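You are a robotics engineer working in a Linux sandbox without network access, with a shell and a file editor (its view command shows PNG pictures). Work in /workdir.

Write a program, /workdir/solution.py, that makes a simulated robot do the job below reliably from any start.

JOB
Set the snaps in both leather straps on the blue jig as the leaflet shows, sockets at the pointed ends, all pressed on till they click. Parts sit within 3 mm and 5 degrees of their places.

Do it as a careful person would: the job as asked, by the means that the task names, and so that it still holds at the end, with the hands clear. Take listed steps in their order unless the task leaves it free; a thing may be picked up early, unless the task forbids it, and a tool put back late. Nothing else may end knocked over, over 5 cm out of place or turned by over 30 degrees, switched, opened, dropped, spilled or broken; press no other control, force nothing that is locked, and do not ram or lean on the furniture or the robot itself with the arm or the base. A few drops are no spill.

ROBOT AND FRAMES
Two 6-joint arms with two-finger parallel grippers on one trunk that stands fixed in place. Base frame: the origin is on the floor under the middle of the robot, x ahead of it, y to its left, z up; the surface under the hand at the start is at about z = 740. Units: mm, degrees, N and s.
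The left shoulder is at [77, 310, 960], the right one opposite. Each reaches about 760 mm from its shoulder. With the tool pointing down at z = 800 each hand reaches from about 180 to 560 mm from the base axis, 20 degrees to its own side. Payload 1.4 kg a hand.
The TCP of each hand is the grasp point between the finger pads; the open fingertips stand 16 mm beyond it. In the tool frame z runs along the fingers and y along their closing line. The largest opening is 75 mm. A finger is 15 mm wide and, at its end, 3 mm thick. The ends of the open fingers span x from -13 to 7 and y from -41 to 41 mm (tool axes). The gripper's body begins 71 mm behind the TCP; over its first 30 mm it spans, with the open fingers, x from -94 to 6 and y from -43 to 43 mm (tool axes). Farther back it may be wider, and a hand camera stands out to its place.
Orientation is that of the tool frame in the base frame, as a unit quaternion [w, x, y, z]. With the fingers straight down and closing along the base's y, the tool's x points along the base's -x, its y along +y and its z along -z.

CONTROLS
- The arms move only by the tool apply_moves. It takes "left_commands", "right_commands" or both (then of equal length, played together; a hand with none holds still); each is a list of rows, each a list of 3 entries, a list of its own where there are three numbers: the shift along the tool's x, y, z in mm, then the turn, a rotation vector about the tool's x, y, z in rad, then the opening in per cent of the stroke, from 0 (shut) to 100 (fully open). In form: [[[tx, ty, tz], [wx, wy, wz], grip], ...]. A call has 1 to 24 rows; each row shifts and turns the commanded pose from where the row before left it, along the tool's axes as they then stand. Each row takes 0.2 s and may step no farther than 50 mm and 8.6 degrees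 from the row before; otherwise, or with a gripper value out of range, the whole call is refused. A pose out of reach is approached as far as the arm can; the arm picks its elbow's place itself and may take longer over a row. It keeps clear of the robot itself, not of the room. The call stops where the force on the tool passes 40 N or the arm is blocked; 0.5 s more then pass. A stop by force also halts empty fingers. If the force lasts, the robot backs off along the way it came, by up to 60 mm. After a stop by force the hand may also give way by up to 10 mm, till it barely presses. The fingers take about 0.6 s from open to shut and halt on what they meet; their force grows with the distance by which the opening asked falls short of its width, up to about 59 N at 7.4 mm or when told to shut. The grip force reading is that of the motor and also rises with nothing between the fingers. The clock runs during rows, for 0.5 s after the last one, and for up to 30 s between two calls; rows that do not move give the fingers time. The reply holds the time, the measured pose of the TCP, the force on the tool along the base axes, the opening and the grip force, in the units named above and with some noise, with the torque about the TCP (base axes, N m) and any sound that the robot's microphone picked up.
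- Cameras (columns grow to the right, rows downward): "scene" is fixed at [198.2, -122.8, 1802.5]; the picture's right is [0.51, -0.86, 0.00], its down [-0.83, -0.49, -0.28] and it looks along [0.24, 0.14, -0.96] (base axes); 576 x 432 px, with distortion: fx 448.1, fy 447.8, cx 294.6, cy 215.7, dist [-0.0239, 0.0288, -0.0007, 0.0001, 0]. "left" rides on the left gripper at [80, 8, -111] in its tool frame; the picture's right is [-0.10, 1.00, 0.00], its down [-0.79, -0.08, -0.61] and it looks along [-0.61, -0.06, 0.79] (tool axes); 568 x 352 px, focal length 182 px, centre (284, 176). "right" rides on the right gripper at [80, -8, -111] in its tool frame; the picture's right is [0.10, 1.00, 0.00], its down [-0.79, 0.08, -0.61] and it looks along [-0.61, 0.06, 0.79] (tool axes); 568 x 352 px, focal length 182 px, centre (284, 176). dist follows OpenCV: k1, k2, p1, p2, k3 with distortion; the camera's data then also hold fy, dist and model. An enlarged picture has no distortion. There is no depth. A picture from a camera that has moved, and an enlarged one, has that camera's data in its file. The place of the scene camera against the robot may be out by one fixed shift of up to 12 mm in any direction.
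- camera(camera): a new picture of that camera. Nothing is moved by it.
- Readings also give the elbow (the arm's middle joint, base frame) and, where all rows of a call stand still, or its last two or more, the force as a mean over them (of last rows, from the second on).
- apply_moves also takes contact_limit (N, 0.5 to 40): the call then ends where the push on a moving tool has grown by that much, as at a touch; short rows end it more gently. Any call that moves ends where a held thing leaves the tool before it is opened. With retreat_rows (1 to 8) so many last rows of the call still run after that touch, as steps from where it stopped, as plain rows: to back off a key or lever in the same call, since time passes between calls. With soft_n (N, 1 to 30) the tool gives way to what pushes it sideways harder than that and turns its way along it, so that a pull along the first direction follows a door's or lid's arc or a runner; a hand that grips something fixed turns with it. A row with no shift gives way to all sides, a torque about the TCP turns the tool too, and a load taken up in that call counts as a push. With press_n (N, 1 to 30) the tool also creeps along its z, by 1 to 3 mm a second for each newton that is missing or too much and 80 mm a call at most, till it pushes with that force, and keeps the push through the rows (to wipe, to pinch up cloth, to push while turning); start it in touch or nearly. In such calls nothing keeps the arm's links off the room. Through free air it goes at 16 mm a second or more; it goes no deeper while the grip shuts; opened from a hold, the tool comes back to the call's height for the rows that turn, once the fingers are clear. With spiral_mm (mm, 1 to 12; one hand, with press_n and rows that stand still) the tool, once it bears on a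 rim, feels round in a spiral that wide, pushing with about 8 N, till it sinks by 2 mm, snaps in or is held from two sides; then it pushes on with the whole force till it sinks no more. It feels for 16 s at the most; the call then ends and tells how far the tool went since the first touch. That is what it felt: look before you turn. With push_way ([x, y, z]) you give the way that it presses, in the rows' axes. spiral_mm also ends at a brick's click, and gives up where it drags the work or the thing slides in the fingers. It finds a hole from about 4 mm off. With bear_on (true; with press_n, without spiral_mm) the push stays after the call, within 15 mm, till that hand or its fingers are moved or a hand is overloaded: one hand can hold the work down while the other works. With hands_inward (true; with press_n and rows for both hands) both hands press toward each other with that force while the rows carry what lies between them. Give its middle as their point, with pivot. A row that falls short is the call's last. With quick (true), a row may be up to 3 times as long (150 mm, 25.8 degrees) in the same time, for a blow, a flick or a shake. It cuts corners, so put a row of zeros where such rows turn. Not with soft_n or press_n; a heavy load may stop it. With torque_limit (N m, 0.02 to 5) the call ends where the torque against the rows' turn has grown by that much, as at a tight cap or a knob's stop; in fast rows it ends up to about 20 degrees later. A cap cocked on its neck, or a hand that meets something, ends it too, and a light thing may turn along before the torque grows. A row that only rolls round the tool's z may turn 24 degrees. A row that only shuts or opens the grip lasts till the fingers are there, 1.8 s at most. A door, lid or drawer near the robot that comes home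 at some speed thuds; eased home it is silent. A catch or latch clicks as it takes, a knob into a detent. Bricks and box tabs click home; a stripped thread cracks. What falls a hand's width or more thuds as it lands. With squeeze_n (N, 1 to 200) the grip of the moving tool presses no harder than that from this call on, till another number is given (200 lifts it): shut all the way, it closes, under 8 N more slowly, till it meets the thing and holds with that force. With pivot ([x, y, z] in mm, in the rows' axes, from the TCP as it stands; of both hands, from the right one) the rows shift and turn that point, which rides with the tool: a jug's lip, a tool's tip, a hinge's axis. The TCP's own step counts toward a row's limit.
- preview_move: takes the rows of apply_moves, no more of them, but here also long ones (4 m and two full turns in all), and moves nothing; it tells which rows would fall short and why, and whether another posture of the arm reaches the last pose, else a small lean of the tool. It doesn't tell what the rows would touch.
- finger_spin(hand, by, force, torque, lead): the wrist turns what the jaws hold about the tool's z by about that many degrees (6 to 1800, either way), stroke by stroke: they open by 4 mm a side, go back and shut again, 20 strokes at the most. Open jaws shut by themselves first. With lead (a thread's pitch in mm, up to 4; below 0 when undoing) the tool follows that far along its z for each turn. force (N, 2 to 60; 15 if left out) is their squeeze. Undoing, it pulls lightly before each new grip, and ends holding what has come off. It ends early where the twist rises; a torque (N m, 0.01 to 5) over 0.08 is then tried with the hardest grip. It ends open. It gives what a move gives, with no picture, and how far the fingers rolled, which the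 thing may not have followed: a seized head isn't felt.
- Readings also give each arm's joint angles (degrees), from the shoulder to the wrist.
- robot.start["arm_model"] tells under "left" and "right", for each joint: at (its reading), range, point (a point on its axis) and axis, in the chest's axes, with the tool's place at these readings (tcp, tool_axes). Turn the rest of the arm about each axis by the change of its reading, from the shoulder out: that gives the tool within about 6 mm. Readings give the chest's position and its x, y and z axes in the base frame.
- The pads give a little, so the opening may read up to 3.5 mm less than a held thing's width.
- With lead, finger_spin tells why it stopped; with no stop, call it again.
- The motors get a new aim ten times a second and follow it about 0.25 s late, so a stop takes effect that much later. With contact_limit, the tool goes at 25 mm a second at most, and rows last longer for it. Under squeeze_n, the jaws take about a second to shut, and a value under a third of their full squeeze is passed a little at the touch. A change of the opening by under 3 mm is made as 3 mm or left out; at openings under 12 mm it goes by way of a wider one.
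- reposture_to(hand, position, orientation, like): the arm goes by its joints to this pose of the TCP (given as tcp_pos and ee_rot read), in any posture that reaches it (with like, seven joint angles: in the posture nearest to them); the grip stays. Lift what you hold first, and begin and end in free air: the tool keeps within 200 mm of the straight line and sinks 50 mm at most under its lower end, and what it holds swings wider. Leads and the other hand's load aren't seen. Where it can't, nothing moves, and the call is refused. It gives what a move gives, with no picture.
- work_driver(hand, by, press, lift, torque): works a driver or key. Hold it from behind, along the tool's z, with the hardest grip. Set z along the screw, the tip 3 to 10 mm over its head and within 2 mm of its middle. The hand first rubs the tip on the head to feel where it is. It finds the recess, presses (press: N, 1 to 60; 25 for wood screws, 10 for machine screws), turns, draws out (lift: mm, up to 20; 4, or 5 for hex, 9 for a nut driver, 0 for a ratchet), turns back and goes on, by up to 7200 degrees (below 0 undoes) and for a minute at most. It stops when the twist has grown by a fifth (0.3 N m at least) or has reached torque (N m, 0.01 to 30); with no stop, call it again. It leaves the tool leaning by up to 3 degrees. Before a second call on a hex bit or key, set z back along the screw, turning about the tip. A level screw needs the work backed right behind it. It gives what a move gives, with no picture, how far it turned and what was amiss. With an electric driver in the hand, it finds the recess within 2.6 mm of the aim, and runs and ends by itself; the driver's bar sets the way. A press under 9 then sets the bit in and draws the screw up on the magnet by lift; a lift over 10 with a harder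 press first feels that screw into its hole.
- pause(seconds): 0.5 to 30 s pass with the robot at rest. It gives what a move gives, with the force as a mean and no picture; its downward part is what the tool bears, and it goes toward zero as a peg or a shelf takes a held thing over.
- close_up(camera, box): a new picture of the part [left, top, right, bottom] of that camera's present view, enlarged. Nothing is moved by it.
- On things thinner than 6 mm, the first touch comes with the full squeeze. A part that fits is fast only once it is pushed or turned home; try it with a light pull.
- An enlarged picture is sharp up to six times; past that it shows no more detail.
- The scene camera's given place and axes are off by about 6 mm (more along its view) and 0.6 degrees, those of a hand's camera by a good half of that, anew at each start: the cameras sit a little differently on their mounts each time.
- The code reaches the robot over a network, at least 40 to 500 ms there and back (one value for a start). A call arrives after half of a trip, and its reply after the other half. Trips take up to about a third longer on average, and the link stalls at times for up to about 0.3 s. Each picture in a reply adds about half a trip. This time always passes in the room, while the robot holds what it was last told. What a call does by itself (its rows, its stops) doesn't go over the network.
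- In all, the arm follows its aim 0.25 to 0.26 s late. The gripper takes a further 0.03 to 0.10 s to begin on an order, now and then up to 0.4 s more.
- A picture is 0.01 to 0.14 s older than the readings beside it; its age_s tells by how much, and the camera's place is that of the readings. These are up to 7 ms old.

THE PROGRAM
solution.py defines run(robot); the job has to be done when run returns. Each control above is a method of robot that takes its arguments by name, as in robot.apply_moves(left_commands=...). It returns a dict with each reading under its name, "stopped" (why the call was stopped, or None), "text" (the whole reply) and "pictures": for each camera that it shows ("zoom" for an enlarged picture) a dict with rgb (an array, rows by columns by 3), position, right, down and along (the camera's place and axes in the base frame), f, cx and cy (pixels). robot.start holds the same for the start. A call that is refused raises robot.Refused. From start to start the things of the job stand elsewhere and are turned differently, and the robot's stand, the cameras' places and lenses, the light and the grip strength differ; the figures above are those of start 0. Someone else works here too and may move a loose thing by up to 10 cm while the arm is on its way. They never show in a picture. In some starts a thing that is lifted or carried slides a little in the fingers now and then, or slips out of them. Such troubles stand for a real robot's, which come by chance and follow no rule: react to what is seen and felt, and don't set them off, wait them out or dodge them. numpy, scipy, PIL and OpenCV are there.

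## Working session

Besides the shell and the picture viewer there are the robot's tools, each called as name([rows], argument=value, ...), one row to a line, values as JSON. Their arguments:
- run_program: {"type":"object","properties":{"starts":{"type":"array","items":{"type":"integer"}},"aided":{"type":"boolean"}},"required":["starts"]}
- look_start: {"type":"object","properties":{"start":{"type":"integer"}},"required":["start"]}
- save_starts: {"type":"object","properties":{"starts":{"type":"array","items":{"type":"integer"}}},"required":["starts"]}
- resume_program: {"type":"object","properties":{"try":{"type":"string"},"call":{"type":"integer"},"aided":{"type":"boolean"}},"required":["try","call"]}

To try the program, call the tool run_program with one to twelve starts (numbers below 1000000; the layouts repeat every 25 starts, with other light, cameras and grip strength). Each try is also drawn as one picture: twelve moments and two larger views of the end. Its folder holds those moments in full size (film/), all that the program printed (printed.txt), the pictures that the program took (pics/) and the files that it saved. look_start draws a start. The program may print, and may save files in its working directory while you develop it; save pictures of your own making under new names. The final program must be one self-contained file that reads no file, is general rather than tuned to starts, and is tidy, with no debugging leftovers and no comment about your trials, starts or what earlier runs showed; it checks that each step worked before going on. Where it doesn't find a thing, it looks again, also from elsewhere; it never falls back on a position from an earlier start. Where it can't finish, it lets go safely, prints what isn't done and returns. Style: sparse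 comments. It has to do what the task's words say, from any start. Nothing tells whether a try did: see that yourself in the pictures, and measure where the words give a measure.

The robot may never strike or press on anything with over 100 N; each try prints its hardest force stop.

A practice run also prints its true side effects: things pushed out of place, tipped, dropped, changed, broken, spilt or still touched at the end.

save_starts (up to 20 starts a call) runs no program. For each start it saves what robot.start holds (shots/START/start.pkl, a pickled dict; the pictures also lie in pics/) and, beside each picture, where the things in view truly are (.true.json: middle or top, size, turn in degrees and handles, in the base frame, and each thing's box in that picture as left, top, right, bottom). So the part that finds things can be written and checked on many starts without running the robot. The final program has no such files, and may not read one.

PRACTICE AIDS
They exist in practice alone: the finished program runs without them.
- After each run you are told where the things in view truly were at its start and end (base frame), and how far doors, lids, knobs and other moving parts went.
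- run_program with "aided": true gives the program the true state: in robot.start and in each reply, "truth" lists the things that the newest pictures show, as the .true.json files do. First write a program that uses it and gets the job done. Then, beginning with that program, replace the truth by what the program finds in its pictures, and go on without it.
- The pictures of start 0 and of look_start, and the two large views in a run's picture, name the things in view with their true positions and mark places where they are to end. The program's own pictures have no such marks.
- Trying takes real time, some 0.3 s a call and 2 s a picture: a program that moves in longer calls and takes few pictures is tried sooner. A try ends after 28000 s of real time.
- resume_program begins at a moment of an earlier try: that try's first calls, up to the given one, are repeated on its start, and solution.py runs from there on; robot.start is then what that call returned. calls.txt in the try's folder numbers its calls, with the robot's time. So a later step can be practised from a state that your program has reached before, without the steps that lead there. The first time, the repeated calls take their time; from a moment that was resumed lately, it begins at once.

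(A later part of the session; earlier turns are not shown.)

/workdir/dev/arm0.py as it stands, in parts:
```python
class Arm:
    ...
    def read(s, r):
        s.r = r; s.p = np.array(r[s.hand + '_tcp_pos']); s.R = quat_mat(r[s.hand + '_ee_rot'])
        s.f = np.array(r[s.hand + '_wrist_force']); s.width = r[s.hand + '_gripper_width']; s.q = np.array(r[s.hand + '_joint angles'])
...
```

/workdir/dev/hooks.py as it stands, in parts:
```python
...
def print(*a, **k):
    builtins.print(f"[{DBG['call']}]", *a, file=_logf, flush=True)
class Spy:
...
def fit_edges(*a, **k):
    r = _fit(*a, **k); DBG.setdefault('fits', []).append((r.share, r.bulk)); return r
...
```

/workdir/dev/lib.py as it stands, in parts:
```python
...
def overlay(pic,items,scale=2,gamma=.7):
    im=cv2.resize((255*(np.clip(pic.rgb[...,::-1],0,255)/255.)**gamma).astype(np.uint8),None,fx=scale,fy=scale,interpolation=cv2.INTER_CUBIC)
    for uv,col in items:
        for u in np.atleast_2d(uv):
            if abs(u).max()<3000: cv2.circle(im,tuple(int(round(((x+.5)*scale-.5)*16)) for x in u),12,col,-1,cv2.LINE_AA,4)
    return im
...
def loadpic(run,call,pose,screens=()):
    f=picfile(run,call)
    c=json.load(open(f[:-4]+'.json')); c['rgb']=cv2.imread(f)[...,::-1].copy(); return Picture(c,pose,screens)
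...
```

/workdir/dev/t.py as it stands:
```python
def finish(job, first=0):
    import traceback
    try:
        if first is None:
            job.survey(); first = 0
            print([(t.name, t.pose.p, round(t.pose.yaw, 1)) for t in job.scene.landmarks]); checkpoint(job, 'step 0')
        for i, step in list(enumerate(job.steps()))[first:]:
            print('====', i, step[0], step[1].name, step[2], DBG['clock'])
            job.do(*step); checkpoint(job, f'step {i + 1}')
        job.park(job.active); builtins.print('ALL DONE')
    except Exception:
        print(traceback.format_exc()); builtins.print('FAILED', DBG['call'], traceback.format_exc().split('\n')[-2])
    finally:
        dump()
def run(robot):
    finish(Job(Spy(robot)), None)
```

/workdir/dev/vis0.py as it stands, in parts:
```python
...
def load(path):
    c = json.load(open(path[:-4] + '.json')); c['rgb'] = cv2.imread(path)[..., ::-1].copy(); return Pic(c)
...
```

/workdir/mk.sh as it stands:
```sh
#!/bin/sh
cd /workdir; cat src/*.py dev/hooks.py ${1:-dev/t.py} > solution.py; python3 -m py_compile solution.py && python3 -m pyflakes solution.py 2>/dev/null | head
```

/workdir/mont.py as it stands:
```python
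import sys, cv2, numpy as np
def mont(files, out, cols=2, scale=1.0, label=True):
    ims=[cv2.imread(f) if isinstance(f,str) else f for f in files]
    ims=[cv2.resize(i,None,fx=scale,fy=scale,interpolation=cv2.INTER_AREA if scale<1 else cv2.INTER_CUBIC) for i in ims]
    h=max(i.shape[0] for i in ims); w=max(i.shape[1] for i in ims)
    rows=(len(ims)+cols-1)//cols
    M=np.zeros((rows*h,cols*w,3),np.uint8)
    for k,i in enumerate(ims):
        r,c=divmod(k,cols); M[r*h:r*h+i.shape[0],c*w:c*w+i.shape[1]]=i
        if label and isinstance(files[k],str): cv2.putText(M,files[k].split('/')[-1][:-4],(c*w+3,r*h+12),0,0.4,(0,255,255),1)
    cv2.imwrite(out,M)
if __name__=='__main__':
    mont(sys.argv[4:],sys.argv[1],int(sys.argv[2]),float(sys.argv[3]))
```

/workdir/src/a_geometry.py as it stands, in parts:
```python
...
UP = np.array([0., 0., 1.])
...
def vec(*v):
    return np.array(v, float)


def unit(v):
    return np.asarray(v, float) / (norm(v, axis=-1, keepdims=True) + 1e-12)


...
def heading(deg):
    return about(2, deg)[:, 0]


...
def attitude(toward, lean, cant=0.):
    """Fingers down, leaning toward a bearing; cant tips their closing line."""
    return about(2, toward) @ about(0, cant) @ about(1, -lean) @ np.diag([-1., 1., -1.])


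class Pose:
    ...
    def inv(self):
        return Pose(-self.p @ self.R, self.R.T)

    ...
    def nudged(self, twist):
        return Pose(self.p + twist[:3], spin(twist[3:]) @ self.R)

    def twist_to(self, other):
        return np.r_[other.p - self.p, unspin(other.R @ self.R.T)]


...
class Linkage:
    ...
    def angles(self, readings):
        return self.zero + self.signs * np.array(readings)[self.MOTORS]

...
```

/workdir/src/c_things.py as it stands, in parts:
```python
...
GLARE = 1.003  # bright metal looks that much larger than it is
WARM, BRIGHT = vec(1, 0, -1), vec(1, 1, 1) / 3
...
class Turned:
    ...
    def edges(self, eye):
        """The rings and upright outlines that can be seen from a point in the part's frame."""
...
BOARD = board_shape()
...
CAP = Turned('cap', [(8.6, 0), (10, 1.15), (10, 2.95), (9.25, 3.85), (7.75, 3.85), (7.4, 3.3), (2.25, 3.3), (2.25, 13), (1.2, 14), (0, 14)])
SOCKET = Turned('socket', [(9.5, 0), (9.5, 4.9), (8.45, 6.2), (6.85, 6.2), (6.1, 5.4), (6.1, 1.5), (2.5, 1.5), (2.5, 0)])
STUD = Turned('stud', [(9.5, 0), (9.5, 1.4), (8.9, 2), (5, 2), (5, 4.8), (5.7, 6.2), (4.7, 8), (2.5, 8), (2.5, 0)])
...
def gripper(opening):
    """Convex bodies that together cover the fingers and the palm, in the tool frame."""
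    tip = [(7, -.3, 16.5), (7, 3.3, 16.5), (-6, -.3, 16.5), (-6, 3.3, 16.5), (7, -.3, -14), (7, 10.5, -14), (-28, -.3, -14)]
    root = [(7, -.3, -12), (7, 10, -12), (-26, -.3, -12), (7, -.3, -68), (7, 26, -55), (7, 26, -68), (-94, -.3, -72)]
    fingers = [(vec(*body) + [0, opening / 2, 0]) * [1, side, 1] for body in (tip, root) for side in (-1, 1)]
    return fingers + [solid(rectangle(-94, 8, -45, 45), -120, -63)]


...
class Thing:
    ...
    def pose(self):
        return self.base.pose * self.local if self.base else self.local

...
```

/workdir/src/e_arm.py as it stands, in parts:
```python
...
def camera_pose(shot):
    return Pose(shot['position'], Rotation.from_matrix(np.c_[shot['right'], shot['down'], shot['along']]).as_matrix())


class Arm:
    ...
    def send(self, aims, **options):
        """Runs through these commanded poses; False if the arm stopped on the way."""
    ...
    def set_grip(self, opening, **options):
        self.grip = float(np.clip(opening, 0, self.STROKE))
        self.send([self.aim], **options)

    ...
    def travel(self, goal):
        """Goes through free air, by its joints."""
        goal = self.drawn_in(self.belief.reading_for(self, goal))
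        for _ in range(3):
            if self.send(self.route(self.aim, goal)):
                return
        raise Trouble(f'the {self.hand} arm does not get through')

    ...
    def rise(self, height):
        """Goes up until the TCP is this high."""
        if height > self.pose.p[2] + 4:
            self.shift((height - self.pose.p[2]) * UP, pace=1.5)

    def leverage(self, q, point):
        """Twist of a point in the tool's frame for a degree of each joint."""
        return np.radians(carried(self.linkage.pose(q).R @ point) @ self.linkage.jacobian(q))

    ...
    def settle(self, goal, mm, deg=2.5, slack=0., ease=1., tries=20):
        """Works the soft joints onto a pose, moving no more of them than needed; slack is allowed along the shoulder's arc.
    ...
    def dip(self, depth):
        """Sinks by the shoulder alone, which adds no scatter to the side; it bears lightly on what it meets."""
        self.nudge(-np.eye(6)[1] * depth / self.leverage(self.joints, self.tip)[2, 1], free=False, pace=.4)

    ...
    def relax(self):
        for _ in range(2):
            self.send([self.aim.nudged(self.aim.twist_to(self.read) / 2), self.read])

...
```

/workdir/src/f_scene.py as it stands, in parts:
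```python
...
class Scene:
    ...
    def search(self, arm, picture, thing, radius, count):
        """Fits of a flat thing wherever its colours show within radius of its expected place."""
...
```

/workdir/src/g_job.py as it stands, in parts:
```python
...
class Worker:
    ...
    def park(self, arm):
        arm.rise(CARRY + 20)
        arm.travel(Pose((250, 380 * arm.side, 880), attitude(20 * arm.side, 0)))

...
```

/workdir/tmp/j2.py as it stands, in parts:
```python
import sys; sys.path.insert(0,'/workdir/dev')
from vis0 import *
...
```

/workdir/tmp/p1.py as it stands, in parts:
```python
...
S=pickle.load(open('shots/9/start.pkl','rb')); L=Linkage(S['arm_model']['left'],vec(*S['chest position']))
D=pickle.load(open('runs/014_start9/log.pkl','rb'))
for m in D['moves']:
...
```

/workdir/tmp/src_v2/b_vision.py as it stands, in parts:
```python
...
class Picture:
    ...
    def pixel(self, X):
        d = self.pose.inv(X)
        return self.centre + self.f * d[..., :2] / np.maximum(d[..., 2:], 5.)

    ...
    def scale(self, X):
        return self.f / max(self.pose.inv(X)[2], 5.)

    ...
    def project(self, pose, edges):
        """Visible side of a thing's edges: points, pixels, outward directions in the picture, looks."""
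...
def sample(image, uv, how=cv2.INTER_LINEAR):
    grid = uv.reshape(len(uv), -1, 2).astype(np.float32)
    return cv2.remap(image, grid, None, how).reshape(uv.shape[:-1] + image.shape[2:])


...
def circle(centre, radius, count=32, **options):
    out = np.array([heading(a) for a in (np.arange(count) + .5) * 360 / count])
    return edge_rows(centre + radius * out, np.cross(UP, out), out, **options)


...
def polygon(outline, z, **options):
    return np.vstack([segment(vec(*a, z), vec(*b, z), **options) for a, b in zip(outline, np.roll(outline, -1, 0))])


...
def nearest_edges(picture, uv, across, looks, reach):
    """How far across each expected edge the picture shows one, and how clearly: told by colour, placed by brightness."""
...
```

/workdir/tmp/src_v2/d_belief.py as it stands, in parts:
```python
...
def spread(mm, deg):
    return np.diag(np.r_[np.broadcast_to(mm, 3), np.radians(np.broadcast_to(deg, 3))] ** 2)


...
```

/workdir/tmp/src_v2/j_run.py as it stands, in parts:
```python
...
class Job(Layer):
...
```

View /workdir/tmp/a.png

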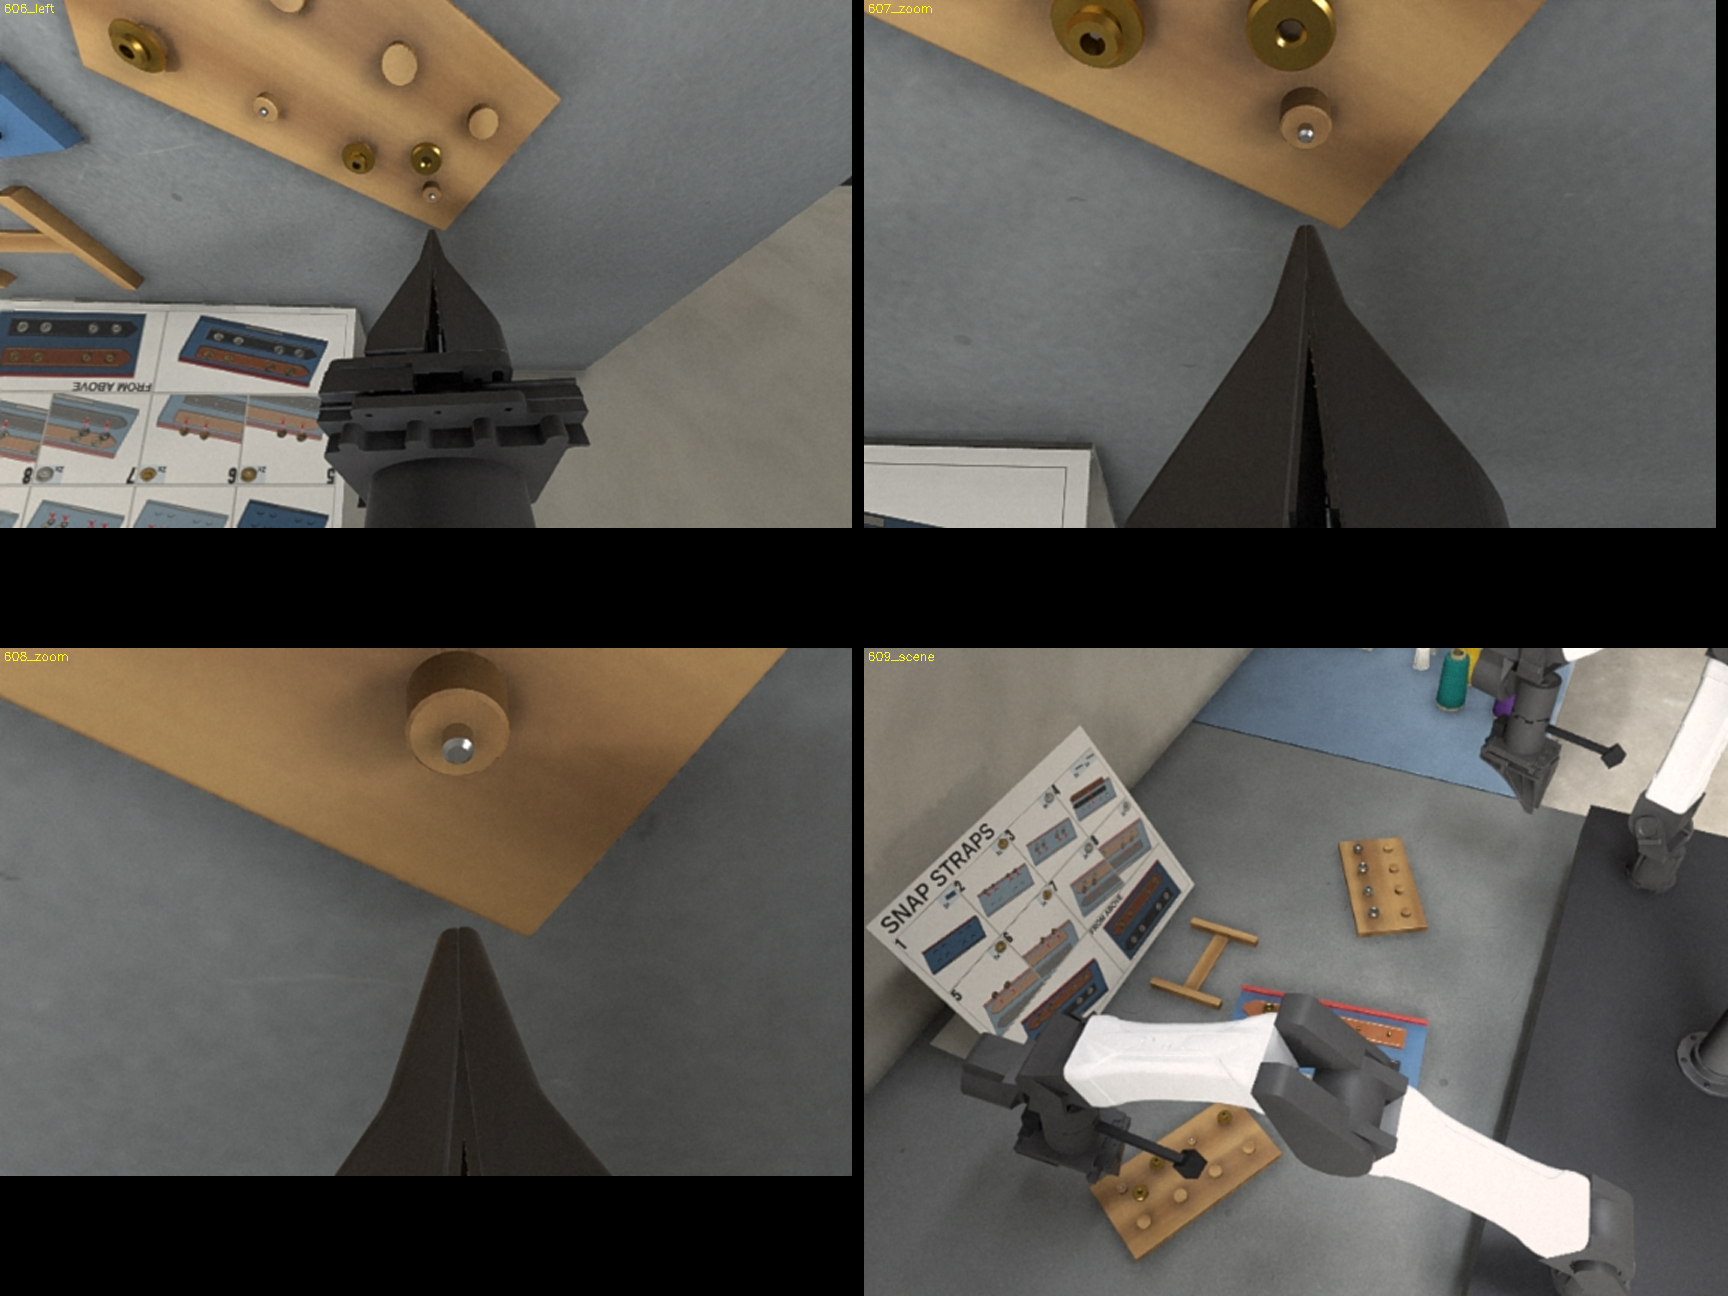

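```bash
cd /workdir && cat > tmp/x.py <<'E'
import re,glob,numpy as np
np.set_printoptions(precision=2,suppress=True)
for f in sorted(glob.glob('runs/022_start*/log.txt')):
    L=open(f).read().split('\n'); out=[]; held=[]
    for i,l in enumerate(L):
        if '] pick ' in l:
            for m in L[i+1:i+12]:
                if 'measure' in m:
                    out.append([float(x) for x in re.search(r'\[([^\]]*)\] tilt',m).group(1).split()]); break
    if out: print(f,len(out),np.mean(out,0),np.std(out,0))
E
python3 tmp/x.py; ls shots | head -30; python3 - <<'E'
import json,glob
for f in sorted(glob.glob('/workdir/shots/0/pics/*scene*.true.json'))[:1]:
    d=json.load(open(f)); 
    for t in (d if isinstance(d,list) else d.get('things',d)): print({k:v for k,v in t.items() if k!='box'})
E
```

```text
runs/022_start0/log.txt 16 [ 0.55 -0.03 -0.76] [0.44 0.15 0.4 ]
runs/022_start2/log.txt 10 [ 0.74 -0.13 -0.85] [0.34 0.52 0.37]
runs/022_start3/log.txt 8 [ 0.66  0.03 -0.83] [0.33 0.09 0.38]
runs/022_start6/log.txt 8 [ 0.87  0.13 -0.86] [0.72 0.47 0.63]
runs/022_start9/log.txt 8 [ 1.29 -0.06 -1.05] [0.43 0.46 0.22]
0
1
10
11
12
13
14
15
16
17
18
19
2
3
4
5
6
7
8
9
{'name': 'snap jig', 'centre': [451.0, 12.0, 751.0], 'size': [270.0, 118.0, 22.0], 'yaw': 4.0, 'tilt': 0, 'foot_top_z': [740.0, 762.0]}
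{'name': 'brass snap cap', 'centre': [427.0, 279.0, 767.0], 'size': [20.0, 20.0, 14.0], 'yaw': -66.0, 'tilt': 0, 'foot_top_z': [760.0, 774.0]}
{'name': 'brass snap cap', 'centre': [448.0, 233.0, 767.0], 'size': [20.0, 20.0, 14.0], 'yaw': -66.0, 'tilt': 0, 'foot_top_z': [760.0, 774.0]}
{'name': 'brass snap cap', 'centre': [468.0, 187.0, 767.0], 'size': [20.0, 20.0, 14.0], 'yaw': -66.0, 'tilt': 0, 'foot_top_z': [760.0, 774.0]}
{'name': 'brass snap cap', 'centre': [488.0, 142.0, 767.0], 'size': [20.0, 20.0, 14.0], 'yaw': -66.0, 'tilt': 0, 'foot_top_z': [760.0, 774.0]}
{'name': 'brown leather strap', 'centre': [633.0, 13.0, 756.0], 'size': [234.0, 32.0, 4.0], 'yaw': -83.0, 'tilt': 0, 'foot_top_z': [754.0, 757.0]}
{'name': 'nickel snap cap', 'centre': [582.0, -287.0, 767.0], 'size': [20.0, 20.0, 14.0], 'yaw': -117.0, 'tilt': 0, 'foot_top_z': [760.0, 774.0]}
{'name': 'nickel snap cap', 'centre': [559.0, -331.0, 767.0], 'size': [20.0, 20.0, 14.0], 'yaw': -117.0, 'tilt': 0, 'foot_top_z': [760.0, 774.0]}
{'name': 'nickel snap cap', 'centre': [536.0, -376.0, 767.0], 'size': [20.0, 20.0, 14.0], 'yaw': -117.0, 'tilt': 0, 'foot_top_z': [760.0, 774.0]}
{'name': 'nickel snap cap', 'centre': [512.0, -420.0, 767.0], 'size': [20.0, 20.0, 14.0], 'yaw': -117.0, 'tilt': 0, 'foot_top_z': [760.0, 774.0]}
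{'name': 'black leather strap', 'centre': [697.0, 21.0, 756.0], 'size': [234.0, 32.0, 4.0], 'yaw': -83.0, 'tilt': 0, 'foot_top_z': [754.0, 757.0]}
{'name': 'brass snap socket', 'centre': [515.0, 208.0, 763.0], 'size': [19.0, 19.0, 6.0], 'yaw': -66.0, 'tilt': 0, 'foot_top_z': [760.0, 766.0]}
{'name': 'brass snap socket', 'centre': [475.0, 300.0, 763.0], 'size': [19.0, 19.0, 6.0], 'yaw': -66.0, 'tilt': 0, 'foot_top_z': [760.0, 766.0]}
{'name': 'brass snap stud', 'centre': [536.0, 163.0, 764.0], 'size': [19.0, 19.0, 8.0], 'yaw': -66.0, 'tilt': 0, 'foot_top_z': [760.0, 768.0]}
{'name': 'brass snap stud', 'centre': [495.0, 254.0, 764.0], 'size': [19.0, 19.0, 8.0], 'yaw': -66.0, 'tilt': 0, 'foot_top_z': [760.0, 768.0]}
{'name': 'nickel snap socket', 'centre': [582.0, -400.0, 763.0], 'size': [19.0, 19.0, 6.0], 'yaw': -117.0, 'tilt': 0, 'foot_top_z': [760.0, 766.0]}
```

```bash
cd /workdir && cat > tmp/x.py <<'E'
import sys; sys.path.insert(0,'/workdir/dev')
exec(open('/workdir/dev/lib.py').read())
for run in ('runs/022_start0','runs/022_start2','runs/022_start3'):
    D=pickle.load(open(run+'/log.pkl','rb'))
    vs=[v for v in D['views'] if v['thing']=='board' and v['care']!='aside']
    gaps=[]
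    for v in vs[::3]:
        mount=Pose(*v['mount']); pic=loadpic(run,v['call'],mount,gripper(v['w'])); rel=Pose(*v['rel'])
        low=polygon(BOARD.outline,-10,step=-WARM,side=1,margin=.35)
        top=BOARD.edges[BOARD.edges[:,2]==0]
        f=fit_edges(pic,top,rel,spread(2,.5))
        X,uv,ac,st=pic.project(f.pose,low); k=sample(pic.free,uv,0)>0
        if k.sum()<8: continue
        X,uv,ac,st=X[k],uv[k],ac[k],st[k]
        gap,cl=nearest_edges(pic,uv,ac,st,3)
        per=np.sum((pic.pixel(X-f.pose.R[:,2])-uv)*ac,1); ok=(cl>.5)&(per>.3)
        if ok.sum()>8: gaps.append(np.median(gap[ok]/per[ok]))
    print(run,np.array(gaps))
    ds=[]
    for s in D['shots']:
        if s['held'] or 'post' in s['name'] or abs(s['pose'][0][2]-760)>1.5: continue
        sh={'cap':CAP,'socket':SOCKET,'stud':STUD}[s['name'].split()[-1]]
        pic=loadpic(run,s['call'],Pose(*s['cam'])); pose=Pose(*s['pose'])
        ray=pic.ray(s['uv']); p=pic.pose.p+ray*(pose.p[2]-pic.pose.p[2])/ray[2]; pose=Pose(p,pose.R)
        e=sh.edges(pose.inv(pic.pose.p)); e[:,:3]*=GLARE; sight=unit(p-pic.pose.p)
        f=fit_edges(pic,e,pose,spread(.3,.2)+block_diag(np.outer(sight,sight)*25,np.zeros((3,3))),slack=.6)
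        ds.append(f.pose.p[2]-760)
    print(np.array(ds)[:30],np.median(ds))
E
python3 tmp/x.py
```

```text
Traceback (most recent call last):
  File "/workdir/tmp/x.py", line 12, in <module>
    X,uv,ac,st=pic.project(f.pose,low); k=sample(pic.free,uv,0)>0
                                          ~~~~~~^^^^^^^^^^^^^^^
  File "/workdir/src/b_vision.py", line 47, in sample
    grid = uv.reshape(len(uv), -1, 2).astype(np.float32)
           ~~~~~~~~~~^^^^^^^^^^^^^^^^
ValueError: cannot reshape array of size 0 into shape (0,newaxis,2)
```

```bash
cd /workdir && sed -i 's/X,uv,ac,st=pic.project(f.pose,low); k=sample(pic.free,uv,0)>0/X,uv,ac,st=pic.project(f.pose,low)\n        if len(uv)==0: continue\n        k=sample(pic.free,uv,0)>0/' tmp/x.py && python3 tmp/x.py
```

```text
runs/022_start0 [0.7  0.55 0.5  0.64 0.66 0.58 0.57 0.62 0.64]
[ 0.17 -0.3  -0.11 -0.19 -0.14 -0.25 -0.56 -0.88 -0.94 -1.66 -1.73 -1.85 -2.13 -1.72 -2.19 -1.98 -1.5  -1.1  -1.69 -1.25 -1.48 -1.36 -1.61 -1.67  0.47 -0.23 -0.26  1.54  0.88  0.34] -1.0883471652881553
runs/022_start2 [ 0.27 -0.21 -0.2  -0.1  -0.49 -0.49  0.68  0.77  0.97]
[-0.33 -0.22  0.   -0.1  -0.67 -0.84 -0.43 -1.06 -1.19 -0.25 -1.17 -1.3  -0.08 -0.71 -0.83 -1.54 -2.18 -2.05 -2.05 -1.62 -1.72 -1.47 -1.45 -1.27 -0.31 -0.5  -0.18  0.58  0.02 -0.54] -0.7698677551353512
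runs/022_start3 [0.29 0.56 0.78 0.75 0.72 0.74 0.74 0.65 0.68 0.64 0.68 0.64]
[ 0.04 -0.23 -0.66 -0.28 -0.57 -0.48 -0.66 -0.7  -0.71 -1.07 -1.07 -1.24 -1.55 -1.14 -1.07 -1.54 -1.17 -0.84 -1.35 -0.97 -1.19 -1.34 -1.58 -1.93] -1.067152759169801
```

```bash
cd /workdir && cat > tmp/x.py <<'E'
import sys; sys.path.insert(0,'/workdir/dev')
exec(open('/workdir/dev/lib.py').read())
f='runs/023_start2/pics/608_zoom.png'
c=json.load(open(f[:-4]+'.json')); c['rgb']=cv2.imread(f)[...,::-1].copy()
pic=Picture(c,camera_pose(c),())
uv=vec(458/1.5,(731-648)/1.5); ray=pic.ray(uv); p=pic.pose.p+ray*(760-pic.pose.p[2])/ray[2]; print(p,pic.scale(p))
ims=[]
for h in (8,10):
    e=np.vstack([circle(0*UP,6),circle(-h*UP,6)])
    ims.append(overlay(pic,[(pic.pixel(p+e[:,:3]),(0,255,0))],5)[:500,1200:1850])
mont(ims,'tmp/a.png',2)
E
python3 tmp/x.py
```

```text
[567.19 367.73 760.  ] 5.990409953107383
```

View /workdir/tmp/a.png

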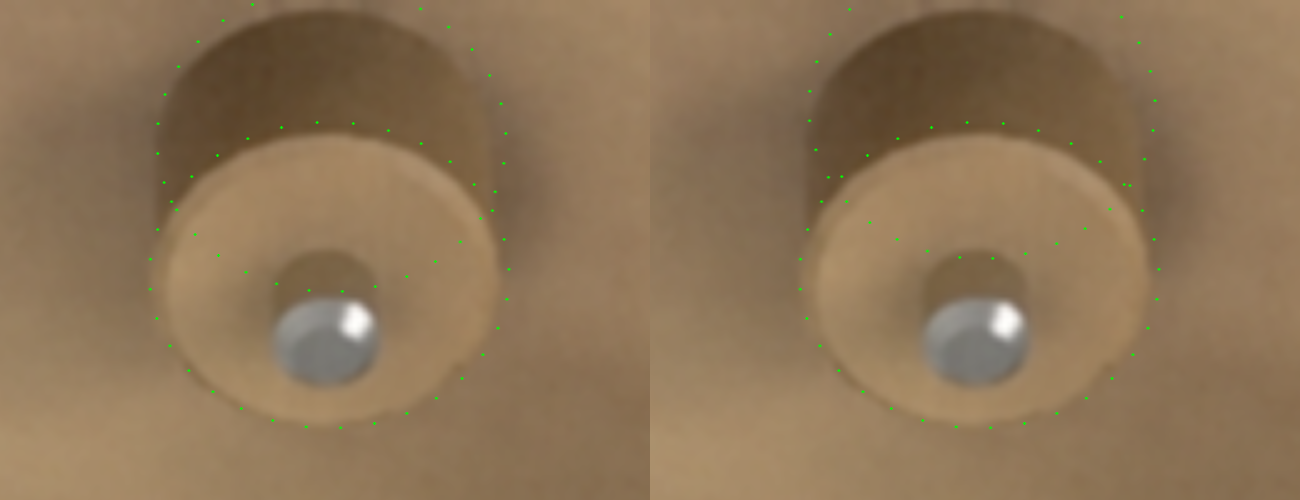

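```bash
cd /workdir && for f in runs/*/log.txt; do p=$(grep -c "\] pick " $f); s=$(grep -c "left the tool" $f); sl=$(grep -o "slide [0-9.]*" $f | awk '$2>1.5{printf "%s ",$2}'); [ $p -gt 0 ] && echo "$f picks $p out $s slides: $sl"; done; grep -h ">>" runs/02*/log.txt | sed 's/\[[0-9]*\]//; s/[0-9.-]\+/N/g' | sort | uniq -c | sort -rn | head -20 | cut -c1-260
```

```text
runs/019_start0/log.txt picks 4 out 0 slides: 
runs/019_start2/log.txt picks 8 out 0 slides: 
runs/019_start3/log.txt picks 8 out 0 slides: 
runs/019_start9/log.txt picks 5 out 0 slides: 
runs/022_start0/log.txt picks 16 out 0 slides: 
runs/022_start2/log.txt picks 10 out 1 slides: 
runs/022_start3/log.txt picks 8 out 0 slides: 
runs/022_start6/log.txt picks 8 out 0 slides: 
runs/022_start9/log.txt picks 8 out 0 slides: 
      9    >> apply_moves ['heard: snap']
      1    >> apply_moves ['stopped in row N (left hand): the held thing left the tool; the commanded pose is now the measured one']
```

```bash
cd /workdir && ls runs; for f in runs/02[12]*/log.txt; do echo $f $(grep -o "slide [0-9.]*" $f | awk '{printf "%s ",$2}'); done; grep -h " shut" runs/022_start2/log.txt | tr '\n' ' '; grep -h " held \[" runs/022_start2/log.txt; python3 - <<'E'
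import pickle,numpy as np
np.set_printoptions(precision=2,suppress=True)
D=pickle.load(open('/workdir/runs/022_start2/log.pkl','rb'))
for m in D['moves'][-6:]: print(m['call'],m['read'][0],m['w'])
for m in D['moves']:
    if 470<m['call']<535: print(m['call'],m['w'],end='; ')
E
```

```text
001_start0
003_start0
004_start0
005_start0
005_start3
006_start0
006_start3
008_start0
009_start0
009_start1
010_start12
010_start2
010_start5
010_start9
011_start2
011_start9
012_start2
012_start9
013_start2
013_start9
014_start9
015_start2
015_start5
015_start9
016_start9
017_start2
017_start5
017_start9
018_start9
019_start0
019_start2
019_start3
019_start9
020_start0
021_start0
022_start0
022_start2
022_start3
022_start4
022_start6
022_start9
023_start2
runs/021_start0/log.txt
runs/022_start0/log.txt 0.2 0.0 0.0 0.2 0.0 0.0 0.1 0.1 0.1 0.0 0.3 0.1 0.1 0.1 0.0 0.0 0.3 0.1 0.1 0.2 0.0 0.0 0.2 0.0 0.0 0.3 0.0 0.1 0.2 0.1 0.0 0.4 0.0 0.0 0.3 0.1 0.4 0.4 0.0 0.0 0.1 0.3 0.1 0.0 0.1 0.1 0.3 0.4 0.1 0.2
runs/022_start2/log.txt 0.2 0.0 0.0 0.2 0.0 0.0 0.4 0.1 0.0 0.5 0.0 0.0 0.2 0.0 0.1 0.5 0.1 0.1 0.4 0.0 0.0 0.4 0.1 0.0 0.3 0.0 0.0 1.4
runs/022_start3/log.txt 0.1 0.0 0.0 0.1 0.0 0.0 0.1 0.0 0.0 0.0 0.1 0.1 0.0 0.2 0.1 0.0 0.2 0.0 0.0 0.0 0.0 0.0 0.2 0.0 0.0
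runs/022_start4/log.txt
runs/022_start6/log.txt 0.4 0.0 0.1 0.6 0.0 0.0 0.3 0.1 0.0 0.3 0.0 0.0 0.0 0.0 0.1 0.7 0.0 0.1 0.8 0.0 0.0 0.8 0.0 0.1 0.4 0.1 0.0
runs/022_start9/log.txt 0.2 0.0 0.1 0.5 0.0 0.0 0.7 0.1 0.1 0.4 0.0 0.1 0.2 0.0 0.1 0.5 0.0 0.0 0.0 0.4 0.0 0.1 0.6 0.0 0.0
[35]  shut 3.2 [85]  shut 3.2 [119]  shut 3.2 [153]  shut 3.2 [195]  shut 3.2 [233]  shut 3.2 [276]  shut 3.2 [313]  shut 3.2 [481]  shut 16.7 [548]  shut 17.8 [37]  held [0.17 0.17 0.06] [ 5.32 -0.04 22.3 ] [ 1.04 -0.09 -0.06]
[87]  held [ 0.91  0.33 -0.  ] [ 3.27 -0.01 22.49] [ 0.55  0.09 -0.  ]
[121]  held [ 0.96 -0.01  0.  ] [ 2.96  0.02 22.6 ] [0.48 0.08 0.19]
[155]  held [-0.02  0.2   0.  ] [ 3.2  -0.05 23.67] [0.59 0.23 1.29]
[197]  held [ 0.01 -0.02 -0.  ] [ 9.26 -0.11 21.16] [ 1.   -1.47  0.12]
[235]  held [0.62 0.41 0.  ] [ 6.34  0.25 21.89] [-0.61 -0.3  -0.62]
[278]  held [0.13 0.24 0.  ] [ 3.67  0.2  22.67] [-0.48 -0.3  -0.18]
[315]  held [0.2  0.46 0.  ] [ 2.68  0.19 23.06] [-0.19 -0.21  0.43]
[483]  held [ 0.01 -0.17  0.  ] [ 3.94 -0.04 18.82] [ 0.84 -0.02  0.11]
[550]  held [-0.16  0.19  0.  ] [ 2.09 -0.03 17.99] [-0.16  0.17 -0.79]
543 [569.8 367.1 777.3] 32.7
544 [566.6 366.1 772.5] 32.7
545 [568.3 366.6 777.4] 32.7
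546 [568.5 366.4 775.4] 32.7
548 [568.5 366.4 775.5] 17.8
551 [567.2 365.9 786. ] 17.8
471 32.7; 474 32.7; 477 32.7; 478 32.7; 479 32.7; 481 16.7; 484 16.7; 485 16.7; 486 16.7; 488 16.7; 489 16.7; 492 16.7; 493 16.7; 494 16.7; 495 16.7; 496 16.7; 497 16.7; 498 16.7; 500 16.7; 501 16.7; 502 16.7; 504 16.7; 506 16.7; 507 16.7; 508 16.7; 509 16.5; 510 16.5; 511 16.5; 513 16.5; 514 16.5; 515 16.5; 517 16.5; 518 16.5; 519 16.5; 520 16.5; 522 16.5; 523 16.5; 524 16.5; 525 16.5; 526 16.5; 527 16.5; 528 16.5; 529 16.5; 530 16.5; 533 27.5; 534 27.5; 
```

```bash
cd /workdir && grep -h "press\|CLICKED\|====.*s[ot]\| over\| down" runs/022_start0/log.txt | sed -n '/socket/,$p' | cut -c1-110 | awk '{printf "%s | ", $0} /CLICKED/{print ""}' | sed 's/\[[0-9]*\] *//g; s/press //g; s/True//g' | cut -c1-700
```

```text
==== 10 brass socket (-85, 24, 3.8) 844.7 | over [ 1.78 -2.   12.12] | down [-1.03  0.64  2.35] | 3  0 [-0.9   0.73  1.25] | 7  0 [-1.39  0.42  0.75] | 11  0 [-1.54  1.02 -0.04] | 14  0 [-1.67  1.13 -0.43] | 17  0 [-1.85  0.96 -0.82] | 20  0 [-1.47  0.93 -1.53] | 22  1 [-2.18  0.76 -2.31] | CLICKED brass socket left [-0.82  0.18  1.34] lean 8 | 
==== 11 brass socket (-43, 24, 3.8) 918.6 | over [ 1.66 -1.72 11.34] | down [-0.84 -0.19  2.74] | 3  0 [-0.93  0.03  1.44] | 7  0 [-1.23  0.02  0.34] | 11  0 [-1.28  0.53 -0.15] | 14  0 [-1.51  0.44 -0.64] | 17  0 [-1.87  0.22 -1.55] | 20  1 [-1.79  0.27 -2.62] | CLICKED brass socket left [-0.47  0.14  0.81] lean 8 | 
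==== 12 brass stud (43, 24, 3.8) 1013.7 | over [ 1.75 -1.15 10.83] | down [0.01 0.68 1.77] | 3  0 [-0.77  0.73  0.7 ] | 7  0 [-1.12  1.03 -0.59] | 11  0 [-1.7   0.66 -1.29] | 14  0 [-0.58  0.73 -2.29] | 17  0 [-0.23 -0.38 -2.8 ] | 20  1 [-0.01  0.38 -4.  ] | CLICKED brass stud left [ 1.09  0.23 -0.16] lean 15 | 
==== 13 brass stud (85, 24, 3.8) 1074.3 | over [ 1.85 -1.22 11.34] | down [-0.99  0.48  2.7 ] | 3  0 [-1.78  0.38  1.01] | 7  0 [-2.17  0.72 -0.47] | 11  0 [-2.67  0.62 -1.87] | 14  0 [-0.58 -0.11 -1.88] | 17  0 [-0.51 -1.15 -2.48] | 20  0 [-0.47 -0.92 -3.48] | 22  0 [-0.55 -0.78 -3.98] | 24  1 [-0.79  0.23 -5.26] | CLICKED brass stud left [ 1.3  -0.15 -0.25] lean 22 | 
==== 14 nickel socket (-85, -30, 3.8) 1139.2 | over [ 1.15  1.18 10.26] | down [1.84 1.19 8.58] | 3  0 [1.56 2.88 7.95] | 7  0 [1.46 2.46 7.54] | over [ 2.25  1.76 12.29] | down [0.72 1.16 4.42] | 3  0 [-0.72 -0.41  1.25] | 7  0 [-0.4  -1.15  0.2 ] | 11  0 [-1.43 -1.12  0.12] | 14  0 [1.59 1.8  0.17] | 17  0 [ 1.49  1.9  -0.14] | 20  1 [ 0.73  2.19 -0.97] | CLICKED nickel socket right [2.54 0.63 0.01] lean 26 | 
==== 15 nickel socket (-43, -30, 3.8) 1223.3 | over [ 1.89  1.04 10.91] | down [-0.71 -0.61  2.73] | 3  0 [-1.48  0.03  2.12] | 7  0 [-1.69 -0.49  1.4 ] | 11  0 [-1.39 -0.59  1.  ] | 14  0 [-0.54  0.78  0.97] | 17  0 [0.08 1.15 0.52] | 20  0 [0.16 0.93 0.1 ] | 22  1 [-0.35  0.83 -0.7 ] | CLICKED nickel socket right [1.46 0.23 0.97] lean 17 | 
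==== 16 nickel stud (43, -30, 3.8) 1287.6 | over [0.96 0.26 9.92] | down [-1.35 -0.97  3.94] | 3  0 [-2.01 -1.32  1.79] | 7  0 [-2.68 -1.72  0.86] | 11  0 [-2.96 -2.15  0.25] | 14  0 [-0.58 -0.52 -0.03] | 17  0 [-0.7   0.93 -0.4 ] | 20  0 [-1.05  1.45 -0.9 ] | 22  1 [-1.34  1.15 -1.8 ] | CLICKED nickel stud right [0.55 1.26 0.6 ] lean 24 | 
==== 17 nickel stud (85, -30, 3.8) 1363.3 | over [ 1.66  0.98 11.22] | down [0.42 0.71 6.67] | 3  0 [-1.46 -0.87  1.77] | 7  0 [-1.79 -0.99  0.75] | 11  0 [-2.26 -1.39  0.15] | 14  0 [-0.18  0.42  0.05] | 17  0 [-0.15  0.86 -0.61] | 20  0 [-0.98  2.09 -1.3 ] | 22  1 [-1.41  0.86 -1.74] | CLICKED nickel stud right [1.02 0.86 0.97] lean 27 | 
```

```bash
cd /workdir && cat > dev/t2.py <<'E'
def run(robot):
    spy = Spy(robot); job = Job(spy); arm = job.arms[0]
    job.park(job.arms[1]); job.park(arm)
    last = {}
    _note = arm.note
    def note(r): last['r'] = r; _note(r)
    arm.note = note
    foot = vec(60, 300, 740) + heading(22) * 585
    arm.set_grip(0)
    R = attitude(22, 30); goal = Pose(foot - R @ [0, 0, 16], R)
    arm.travel(goal + 60 * UP); arm.settle(goal + 15 * UP, 2); arm.dip(25)
    rest = arm.angles.copy(); out = heading(22)
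    def rep(tag):
        r = last['r']; builtins.print(tag, np.array(r['left_wrist_force']), arm.read.p, (arm.angles - rest).round(1), r['stopped'], [l for l in r['text'].split('\n') if l.startswith(('stop', 'the'))])
    def aim_for(F, slant):
        wind = np.degrees(np.degrees(arm.leverage(rest, arm.tip)[:3]).T @ (F * (out * slant - UP)) / arm.STIFFNESS)
        return arm.linkage.pose(rest + wind), wind
    rep('rest')
    for F, slant in ((15, .27), (22, .27), (26, .27), (28, .27), (30, .27), (32, .27), (35, .27), (30, .45), (34, .45), (38, .45)):
        aim, wind = aim_for(F, slant)
        ok = arm.send([arm.aim.nudged(arm.aim.twist_to(aim) / 2), aim, aim]); rep(f'F {F} {slant} {wind.round(1)} {ok}')
        if not ok:
            arm.relax(); arm.settle(goal + 15 * UP, 2); arm.dip(25); rest = arm.angles.copy()
    arm.relax(); arm.rise(800)
E
./mk.sh dev/t2.py
```

```text
(no output)
```

run_program(starts=[3], aided=true)

```text
start 3: the program ran to its end; ended at 46 s after 24 calls; force stops 0; side effects: none; picture: runs/024_start3/film.png
truly, at the start (base frame, mm): snap jig middle [439.0, 5.0, 751.0], turned -17.0 degrees; brass snap cap middle [497.0, 354.0, 767.0], turned -108.0 degrees; brass snap cap middle [482.0, 306.0, 767.0], turned -108.0 degrees; brass snap cap middle [466.0, 259.0, 767.0], turned -108.0 degrees; brass snap cap middle [451.0, 211.0, 767.0], turned -108.0 degrees; brown leather strap middle [626.0, 4.0, 756.0], turned -90.0 degrees; nickel snap cap middle [474.0, -146.0, 767.0], turned -85.0 degrees; nickel snap cap middle [479.0, -196.0, 767.0], turned -85.0 degrees; nickel snap cap middle [483.0, -245.0, 767.0], turned -85.0 degrees; nickel snap cap middle [487.0, -295.0, 767.0], turned -85.0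 degrees; black leather strap middle [690.0, 4.0, 756.0], turned -90.0 degrees; brass snap socket middle [516.0, 243.0, 763.0], turned -108.0 degrees; brass snap socket middle [547.0, 338.0, 763.0], turned -108.0 degrees; brass snap stud middle [501.0, 195.0, 764.0], turned -108.0 degrees; brass snap stud middle [531.0, 290.0, 764.0], turned -108.0 degrees; nickel snap socket middle [535.0, -241.0, 763.0], turned -85.0 degrees
truly, at the end (base frame, mm): snap jig middle [439.0, 5.0, 751.0], turned -17.0 degrees; brass snap cap middle [497.0, 354.0, 767.0], turned -108.0 degrees; brass snap cap middle [482.0, 306.0, 767.0], turned -108.0 degrees; brass snap cap middle [466.0, 259.0, 767.0], turned -108.0 degrees; brass snap cap middle [451.0, 211.0, 767.0], turned -108.0 degrees; brown leather strap middle [626.0, 4.0, 756.0], turned -90.0 degrees; nickel snap cap middle [474.0, -146.0, 767.0], turned -85.0 degrees; nickel snap cap middle [479.0, -196.0, 767.0], turned -85.0 degrees; nickel snap cap middle [483.0, -245.0, 767.0], turned -85.0 degrees; nickel snap cap middle [487.0, -295.0, 767.0], turned -85.0 degrees; black leather strap middle [690.0, 4.0, 756.0], turned -90.0 degrees; brass snap socket middle [516.0, 243.0, 763.0], turned -108.0 degrees; brass snap socket middle [547.0, 338.0, 763.0], turned -108.0 degrees; brass snap stud middle [501.0, 195.0, 764.0], turned -108.0 degrees; brass snap stud middle [531.0, 290.0, 764.0], turned -108.0 degrees; nickel snap socket middle [535.0, -241.0, 763.0], turned -85.0 degrees
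rest [-1.1 -1.1  4.1] [590.6 516.1 757.7] [0. 0. 0. 0. 0. 0.] None []
F 15 0.27 [-0.   5.4  2.5  1.5 -0.  -0. ] True [-2.3 -1.1 13.6] [589.7 515.1 755.3] [-0.1  0.2  0.1 -0.1  0.1  0. ] None []
F 22 0.27 [-0.   7.9  3.7  2.2 -0.1 -0. ] True [-3.7 -2.  18.9] [588.3 516.2 753.7] [ 0.1  0.4  0.1 -0.1  0.1  0. ] None []
F 26 0.27 [-0.   9.3  4.3  2.6 -0.1 -0. ] True [-4.4 -2.3 25.1] [587.5 516.2 752.4] [ 0.1  0.4  0.5 -0.4  0.1  0. ] None []
F 28 0.27 [-0.  10.1  4.7  2.8 -0.1 -0. ] True [-5.5 -2.6 26. ] [588.  515.2 752.3] [ 0.   0.4  0.5 -0.4  0.2  0. ] None []
F 30 0.27 [-0.  10.8  5.   3.  -0.1 -0. ] False [-0.3 -0.4  5.7] [590.1 516.  757.3] [ 0.   0.1 -0.1  0.   0.1  0.1] stopped in row 3 (left hand): the arm was blocked (hand on something outside); the commanded pose is now the measured one ['stops so far: 1', 'stopped in row 3 (left hand): the arm was blocked (hand on something outside); the commanded pose is now the measured one']
F 32 0.27 [ 0.  11.5  5.4  3.6  0.2  0. ] True [-6.5 -2.8 28.6] [585.3 515.1 745.7] [ 0.3  0.8  1.  -0.6  0.1  0.1] None ['stops so far: 1']
F 35 0.27 [ 0.  12.6  5.9  3.9  0.2  0.1] True [-3.3 -2.1  3.9] [591.6 515.6 757.3] [ 0.2  0.   0.2 -0.2  0.   0.1] None ['stops so far: 1']
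F 30 0.45 [ 0.  10.   3.8 -4.2  0.2  0. ] True [2.  1.4 0.3] [618.7 526.7 768.2] [ 0.2 -0.5  1.8 -9.4 -0.1  0.1] None ['stops so far: 1']
F 34 0.45 [ 0.  11.3  4.3 -4.8  0.2  0.1] True [-0.8 -0.3  0.4] [619.8 527.4 768.7] [ 0.2 -0.4  1.6 -9.6 -0.1  0.2] None ['stops so far: 1']
F 38 0.45 [ 0.  12.6  4.8 -5.4  0.3  0.1] True [-2.4 -1.4  1.5] [617.4 527.  758. ] [ 0.3  0.8  1.2 -9.7 -0.1  0.2] None ['stops so far: 1']
```

```bash
cd /workdir && cat runs/024_start3/log.txt | cut -c1-400; cat runs/024_start3/calls.txt | tr '\n' ';'
```

```text
[5]    settle 2 1 [-1.86 -0.59 -0.01] room 37
[11]   >> apply_moves ['stopped in row 3 (left hand): the arm was blocked (hand on something outside); the commanded pose is now the measured one']
[16]    settle 2 3 [ 0.16 -0.33 -0.25] room 37
1 2.6 s apply_moves;2 4.6 s apply_moves;3 5.9 s apply_moves;4 9.3 s apply_moves;5 12.7 s apply_moves;6 16.0 s apply_moves;7 17.3 s apply_moves;8 18.6 s apply_moves;9 19.9 s apply_moves;10 21.3 s apply_moves;11 23.0 s apply_moves;12 24.1 s apply_moves;13 25.3 s apply_moves;14 27.6 s apply_moves;15 30.0 s apply_moves;16 32.1 s apply_moves;17 35.4 s apply_moves;18 37.1 s apply_moves;19 39.0 s apply_moves;20 40.3 s apply_moves;21 41.6 s apply_moves;22 42.9 s apply_moves;23 44.5 s apply_moves;24 46.0 s apply_moves;
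```

```bash
cd /workdir && python3 - <<'E'
s=open('dev/t2.py').read()
s=s.replace("((15, .27), (22, .27), (26, .27), (28, .27), (30, .27), (32, .27), (35, .27), (30, .45), (34, .45), (38, .45))","((30, .27), (32, .27), (34, .27), (36, .27), (38, .27), (34, .45), (38, .45))")
s=s.replace("[l for l in r['text'].split('\\n') if l.startswith(('stop', 'the'))]","[l for l in r['text'].split('\\n') if not l.startswith(('left', 'right', 'chest', 'clock'))]")
s=s.replace("        if not ok:\n            arm.relax();","        if 1:\n            arm.relax(); rep('  relaxed');")
s=s.replace("[arm.aim.nudged(arm.aim.twist_to(aim) / 2), aim, aim]","[aim, aim]")
open('dev/t2.py','w').write(s)
E
./mk.sh dev/t2.py
```

```text
(no output)
```

run_program(starts=[3], aided=true)

```text
start 3: the program ran to its end; ended at 124 s after 59 calls; force stops 0; side effects: none; picture: runs/025_start3/film.png
truly, at the start (base frame, mm): snap jig middle [439.0, 5.0, 751.0], turned -17.0 degrees; brass snap cap middle [497.0, 354.0, 767.0], turned -108.0 degrees; brass snap cap middle [482.0, 306.0, 767.0], turned -108.0 degrees; brass snap cap middle [466.0, 259.0, 767.0], turned -108.0 degrees; brass snap cap middle [451.0, 211.0, 767.0], turned -108.0 degrees; brown leather strap middle [626.0, 4.0, 756.0], turned -90.0 degrees; nickel snap cap middle [474.0, -146.0, 767.0], turned -85.0 degrees; nickel snap cap middle [479.0, -196.0, 767.0], turned -85.0 degrees; nickel snap cap middle [483.0, -245.0, 767.0], turned -85.0 degrees; nickel snap cap middle [487.0, -295.0, 767.0], turned -85.0 degrees; black leather strap middle [690.0, 4.0, 756.0], turned -90.0 degrees; brass snap socket middle [516.0, 243.0, 763.0], turned -108.0 degrees; brass snap socket middle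 [547.0, 338.0, 763.0], turned -108.0 degrees; brass snap stud middle [501.0, 195.0, 764.0], turned -108.0 degrees; brass snap stud middle [531.0, 290.0, 764.0], turned -108.0 degrees; nickel snap socket middle [535.0, -241.0, 763.0], turned -85.0 degrees
truly, at the end (base frame, mm): snap jig middle [439.0, 5.0, 751.0], turned -17.0 degrees; brass snap cap middle [497.0, 354.0, 767.0], turned -108.0 degrees; brass snap cap middle [482.0, 306.0, 767.0], turned -108.0 degrees; brass snap cap middle [466.0, 259.0, 767.0], turned -108.0 degrees; brass snap cap middle [451.0, 211.0, 767.0], turned -108.0 degrees; brown leather strap middle [626.0, 4.0, 756.0], turned -90.0 degrees; nickel snap cap middle [474.0, -146.0, 767.0], turned -85.0 degrees; nickel snap cap middle [479.0, -196.0, 767.0], turned -85.0 degrees; nickel snap cap middle [483.0, -245.0, 767.0], turned -85.0 degrees; nickel snap cap middle [487.0, -295.0, 767.0], turned -85.0 degrees; black leather strap middle [690.0, 4.0, 756.0], turned -90.0 degrees; brass snap socket middle [516.0, 243.0, 763.0], turned -108.0 degrees; brass snap socket middle [547.0, 338.0, 763.0], turned -108.0 degrees; brass snap stud middle [501.0, 195.0, 764.0], turned -108.0 degrees; brass snap stud middle [531.0, 290.0, 764.0], turned -108.0 degrees; nickel snap socket middle [535.0, -241.0, 763.0], turned -85.0 degrees
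2] [ 0.1  0.5 -1.1  1.1  0.   0. ] None ['stops so far: 1']
F 34 0.27 [-0.  12.3  5.7  3.6 -0.  -0. ] False [-1.7  0.5  6. ] [591.9 517.  757.1] [ 0.  -0.1  0.5 -0.5  0.   0. ] stopped in row 5 (left hand): the arm was blocked (hand on something outside); the commanded pose is now the measured one ['stops so far: 2', 'stopped in row 5 (left hand): the arm was blocked (hand on something outside); the commanded pose is now the measured one']
  relaxed [-3.6 -1.6  4.2] [592.  516.8 757.8] [ 0.  -0.2  0.5 -0.4  0.   0. ] None ['stops so far: 2']
F 36 0.27 [-0.  12.9  5.9  2.8  0.   0. ] False [-0.6 -1.6  6.2] [587.8 514.5 756.9] [ 0.  -0.9  2.1 -2.   0.1  0. ] stopped in row 5 (left hand): the arm was blocked (hand on something outside); the commanded pose is now the measured one ['stops so far: 3', 'stopped in row 5 (left hand): the arm was blocked (hand on something outside); the commanded pose is now the measured one']
  relaxed [-2.9 -1.2  1.8] [588.2 514.7 757.9] [ 0.  -0.9  1.9 -1.7  0.1  0. ] None ['stops so far: 3']
F 38 0.27 [-0.  13.6  6.3  3.7 -0.1 -0. ] False [-2.8 -0.3  7. ] [589.9 515.6 756.9] [ 0.  -0.9  2.4 -2.4  0.1  0. ] stopped in row 5 (left hand): the arm was blocked (hand on something outside); the commanded pose is now the measured one ['stops so far: 4', 'stopped in row 5 (left hand): the arm was blocked (hand on something outside); the commanded pose is now the measured one']
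  relaxed [-3.4 -1.6  1.5] [590.1 515.9 757.6] [ 0.  -0.9  2.3 -2.3  0.1  0. ] None ['stops so far: 4']
F 34 0.45 [-0.  11.2  4.2 -5.8  0.2  0. ] False [-1.6  0.2  2. ] [589.6 514.  757.6] [ 0.   0.3 -0.6  0.8  0.1  0.1] stopped in row 4 (left hand): the arm was blocked (hand on something outside); the commanded pose is now the measured one ['stops so far: 5', 'stopped in row 4 (left hand): the arm was blocked (hand on something outside); the commanded pose is now the measured one']
  relaxed [-2.8 -0.4  2. ] [589.9 514.4 758.1] [ 0.   0.2 -0.7  0.7  0.1  0.1] None ['stops so far: 5']
F 38 0.45 [-0.  12.6  4.7 -6.5 -0.2 -0. ] False [ 0.  -0.7  4.2] [588.7 515.1 757.1] [ 0.  -0.6  1.6 -1.5  0.   0. ] stopped in row 4 (left hand): the arm was blocked (hand on something outside); the commanded pose is now the measured one ['stops so far: 6', 'stopped in row 4 (left hand): the arm was blocked (hand on something outside); the commanded pose is now the measured one']
  relaxed [-3.2 -1.4  3.2] [589.2 515.8 757.9] [ 0.  -0.7  1.5 -1.5  0.   0. ] None ['stops so far: 6']
```

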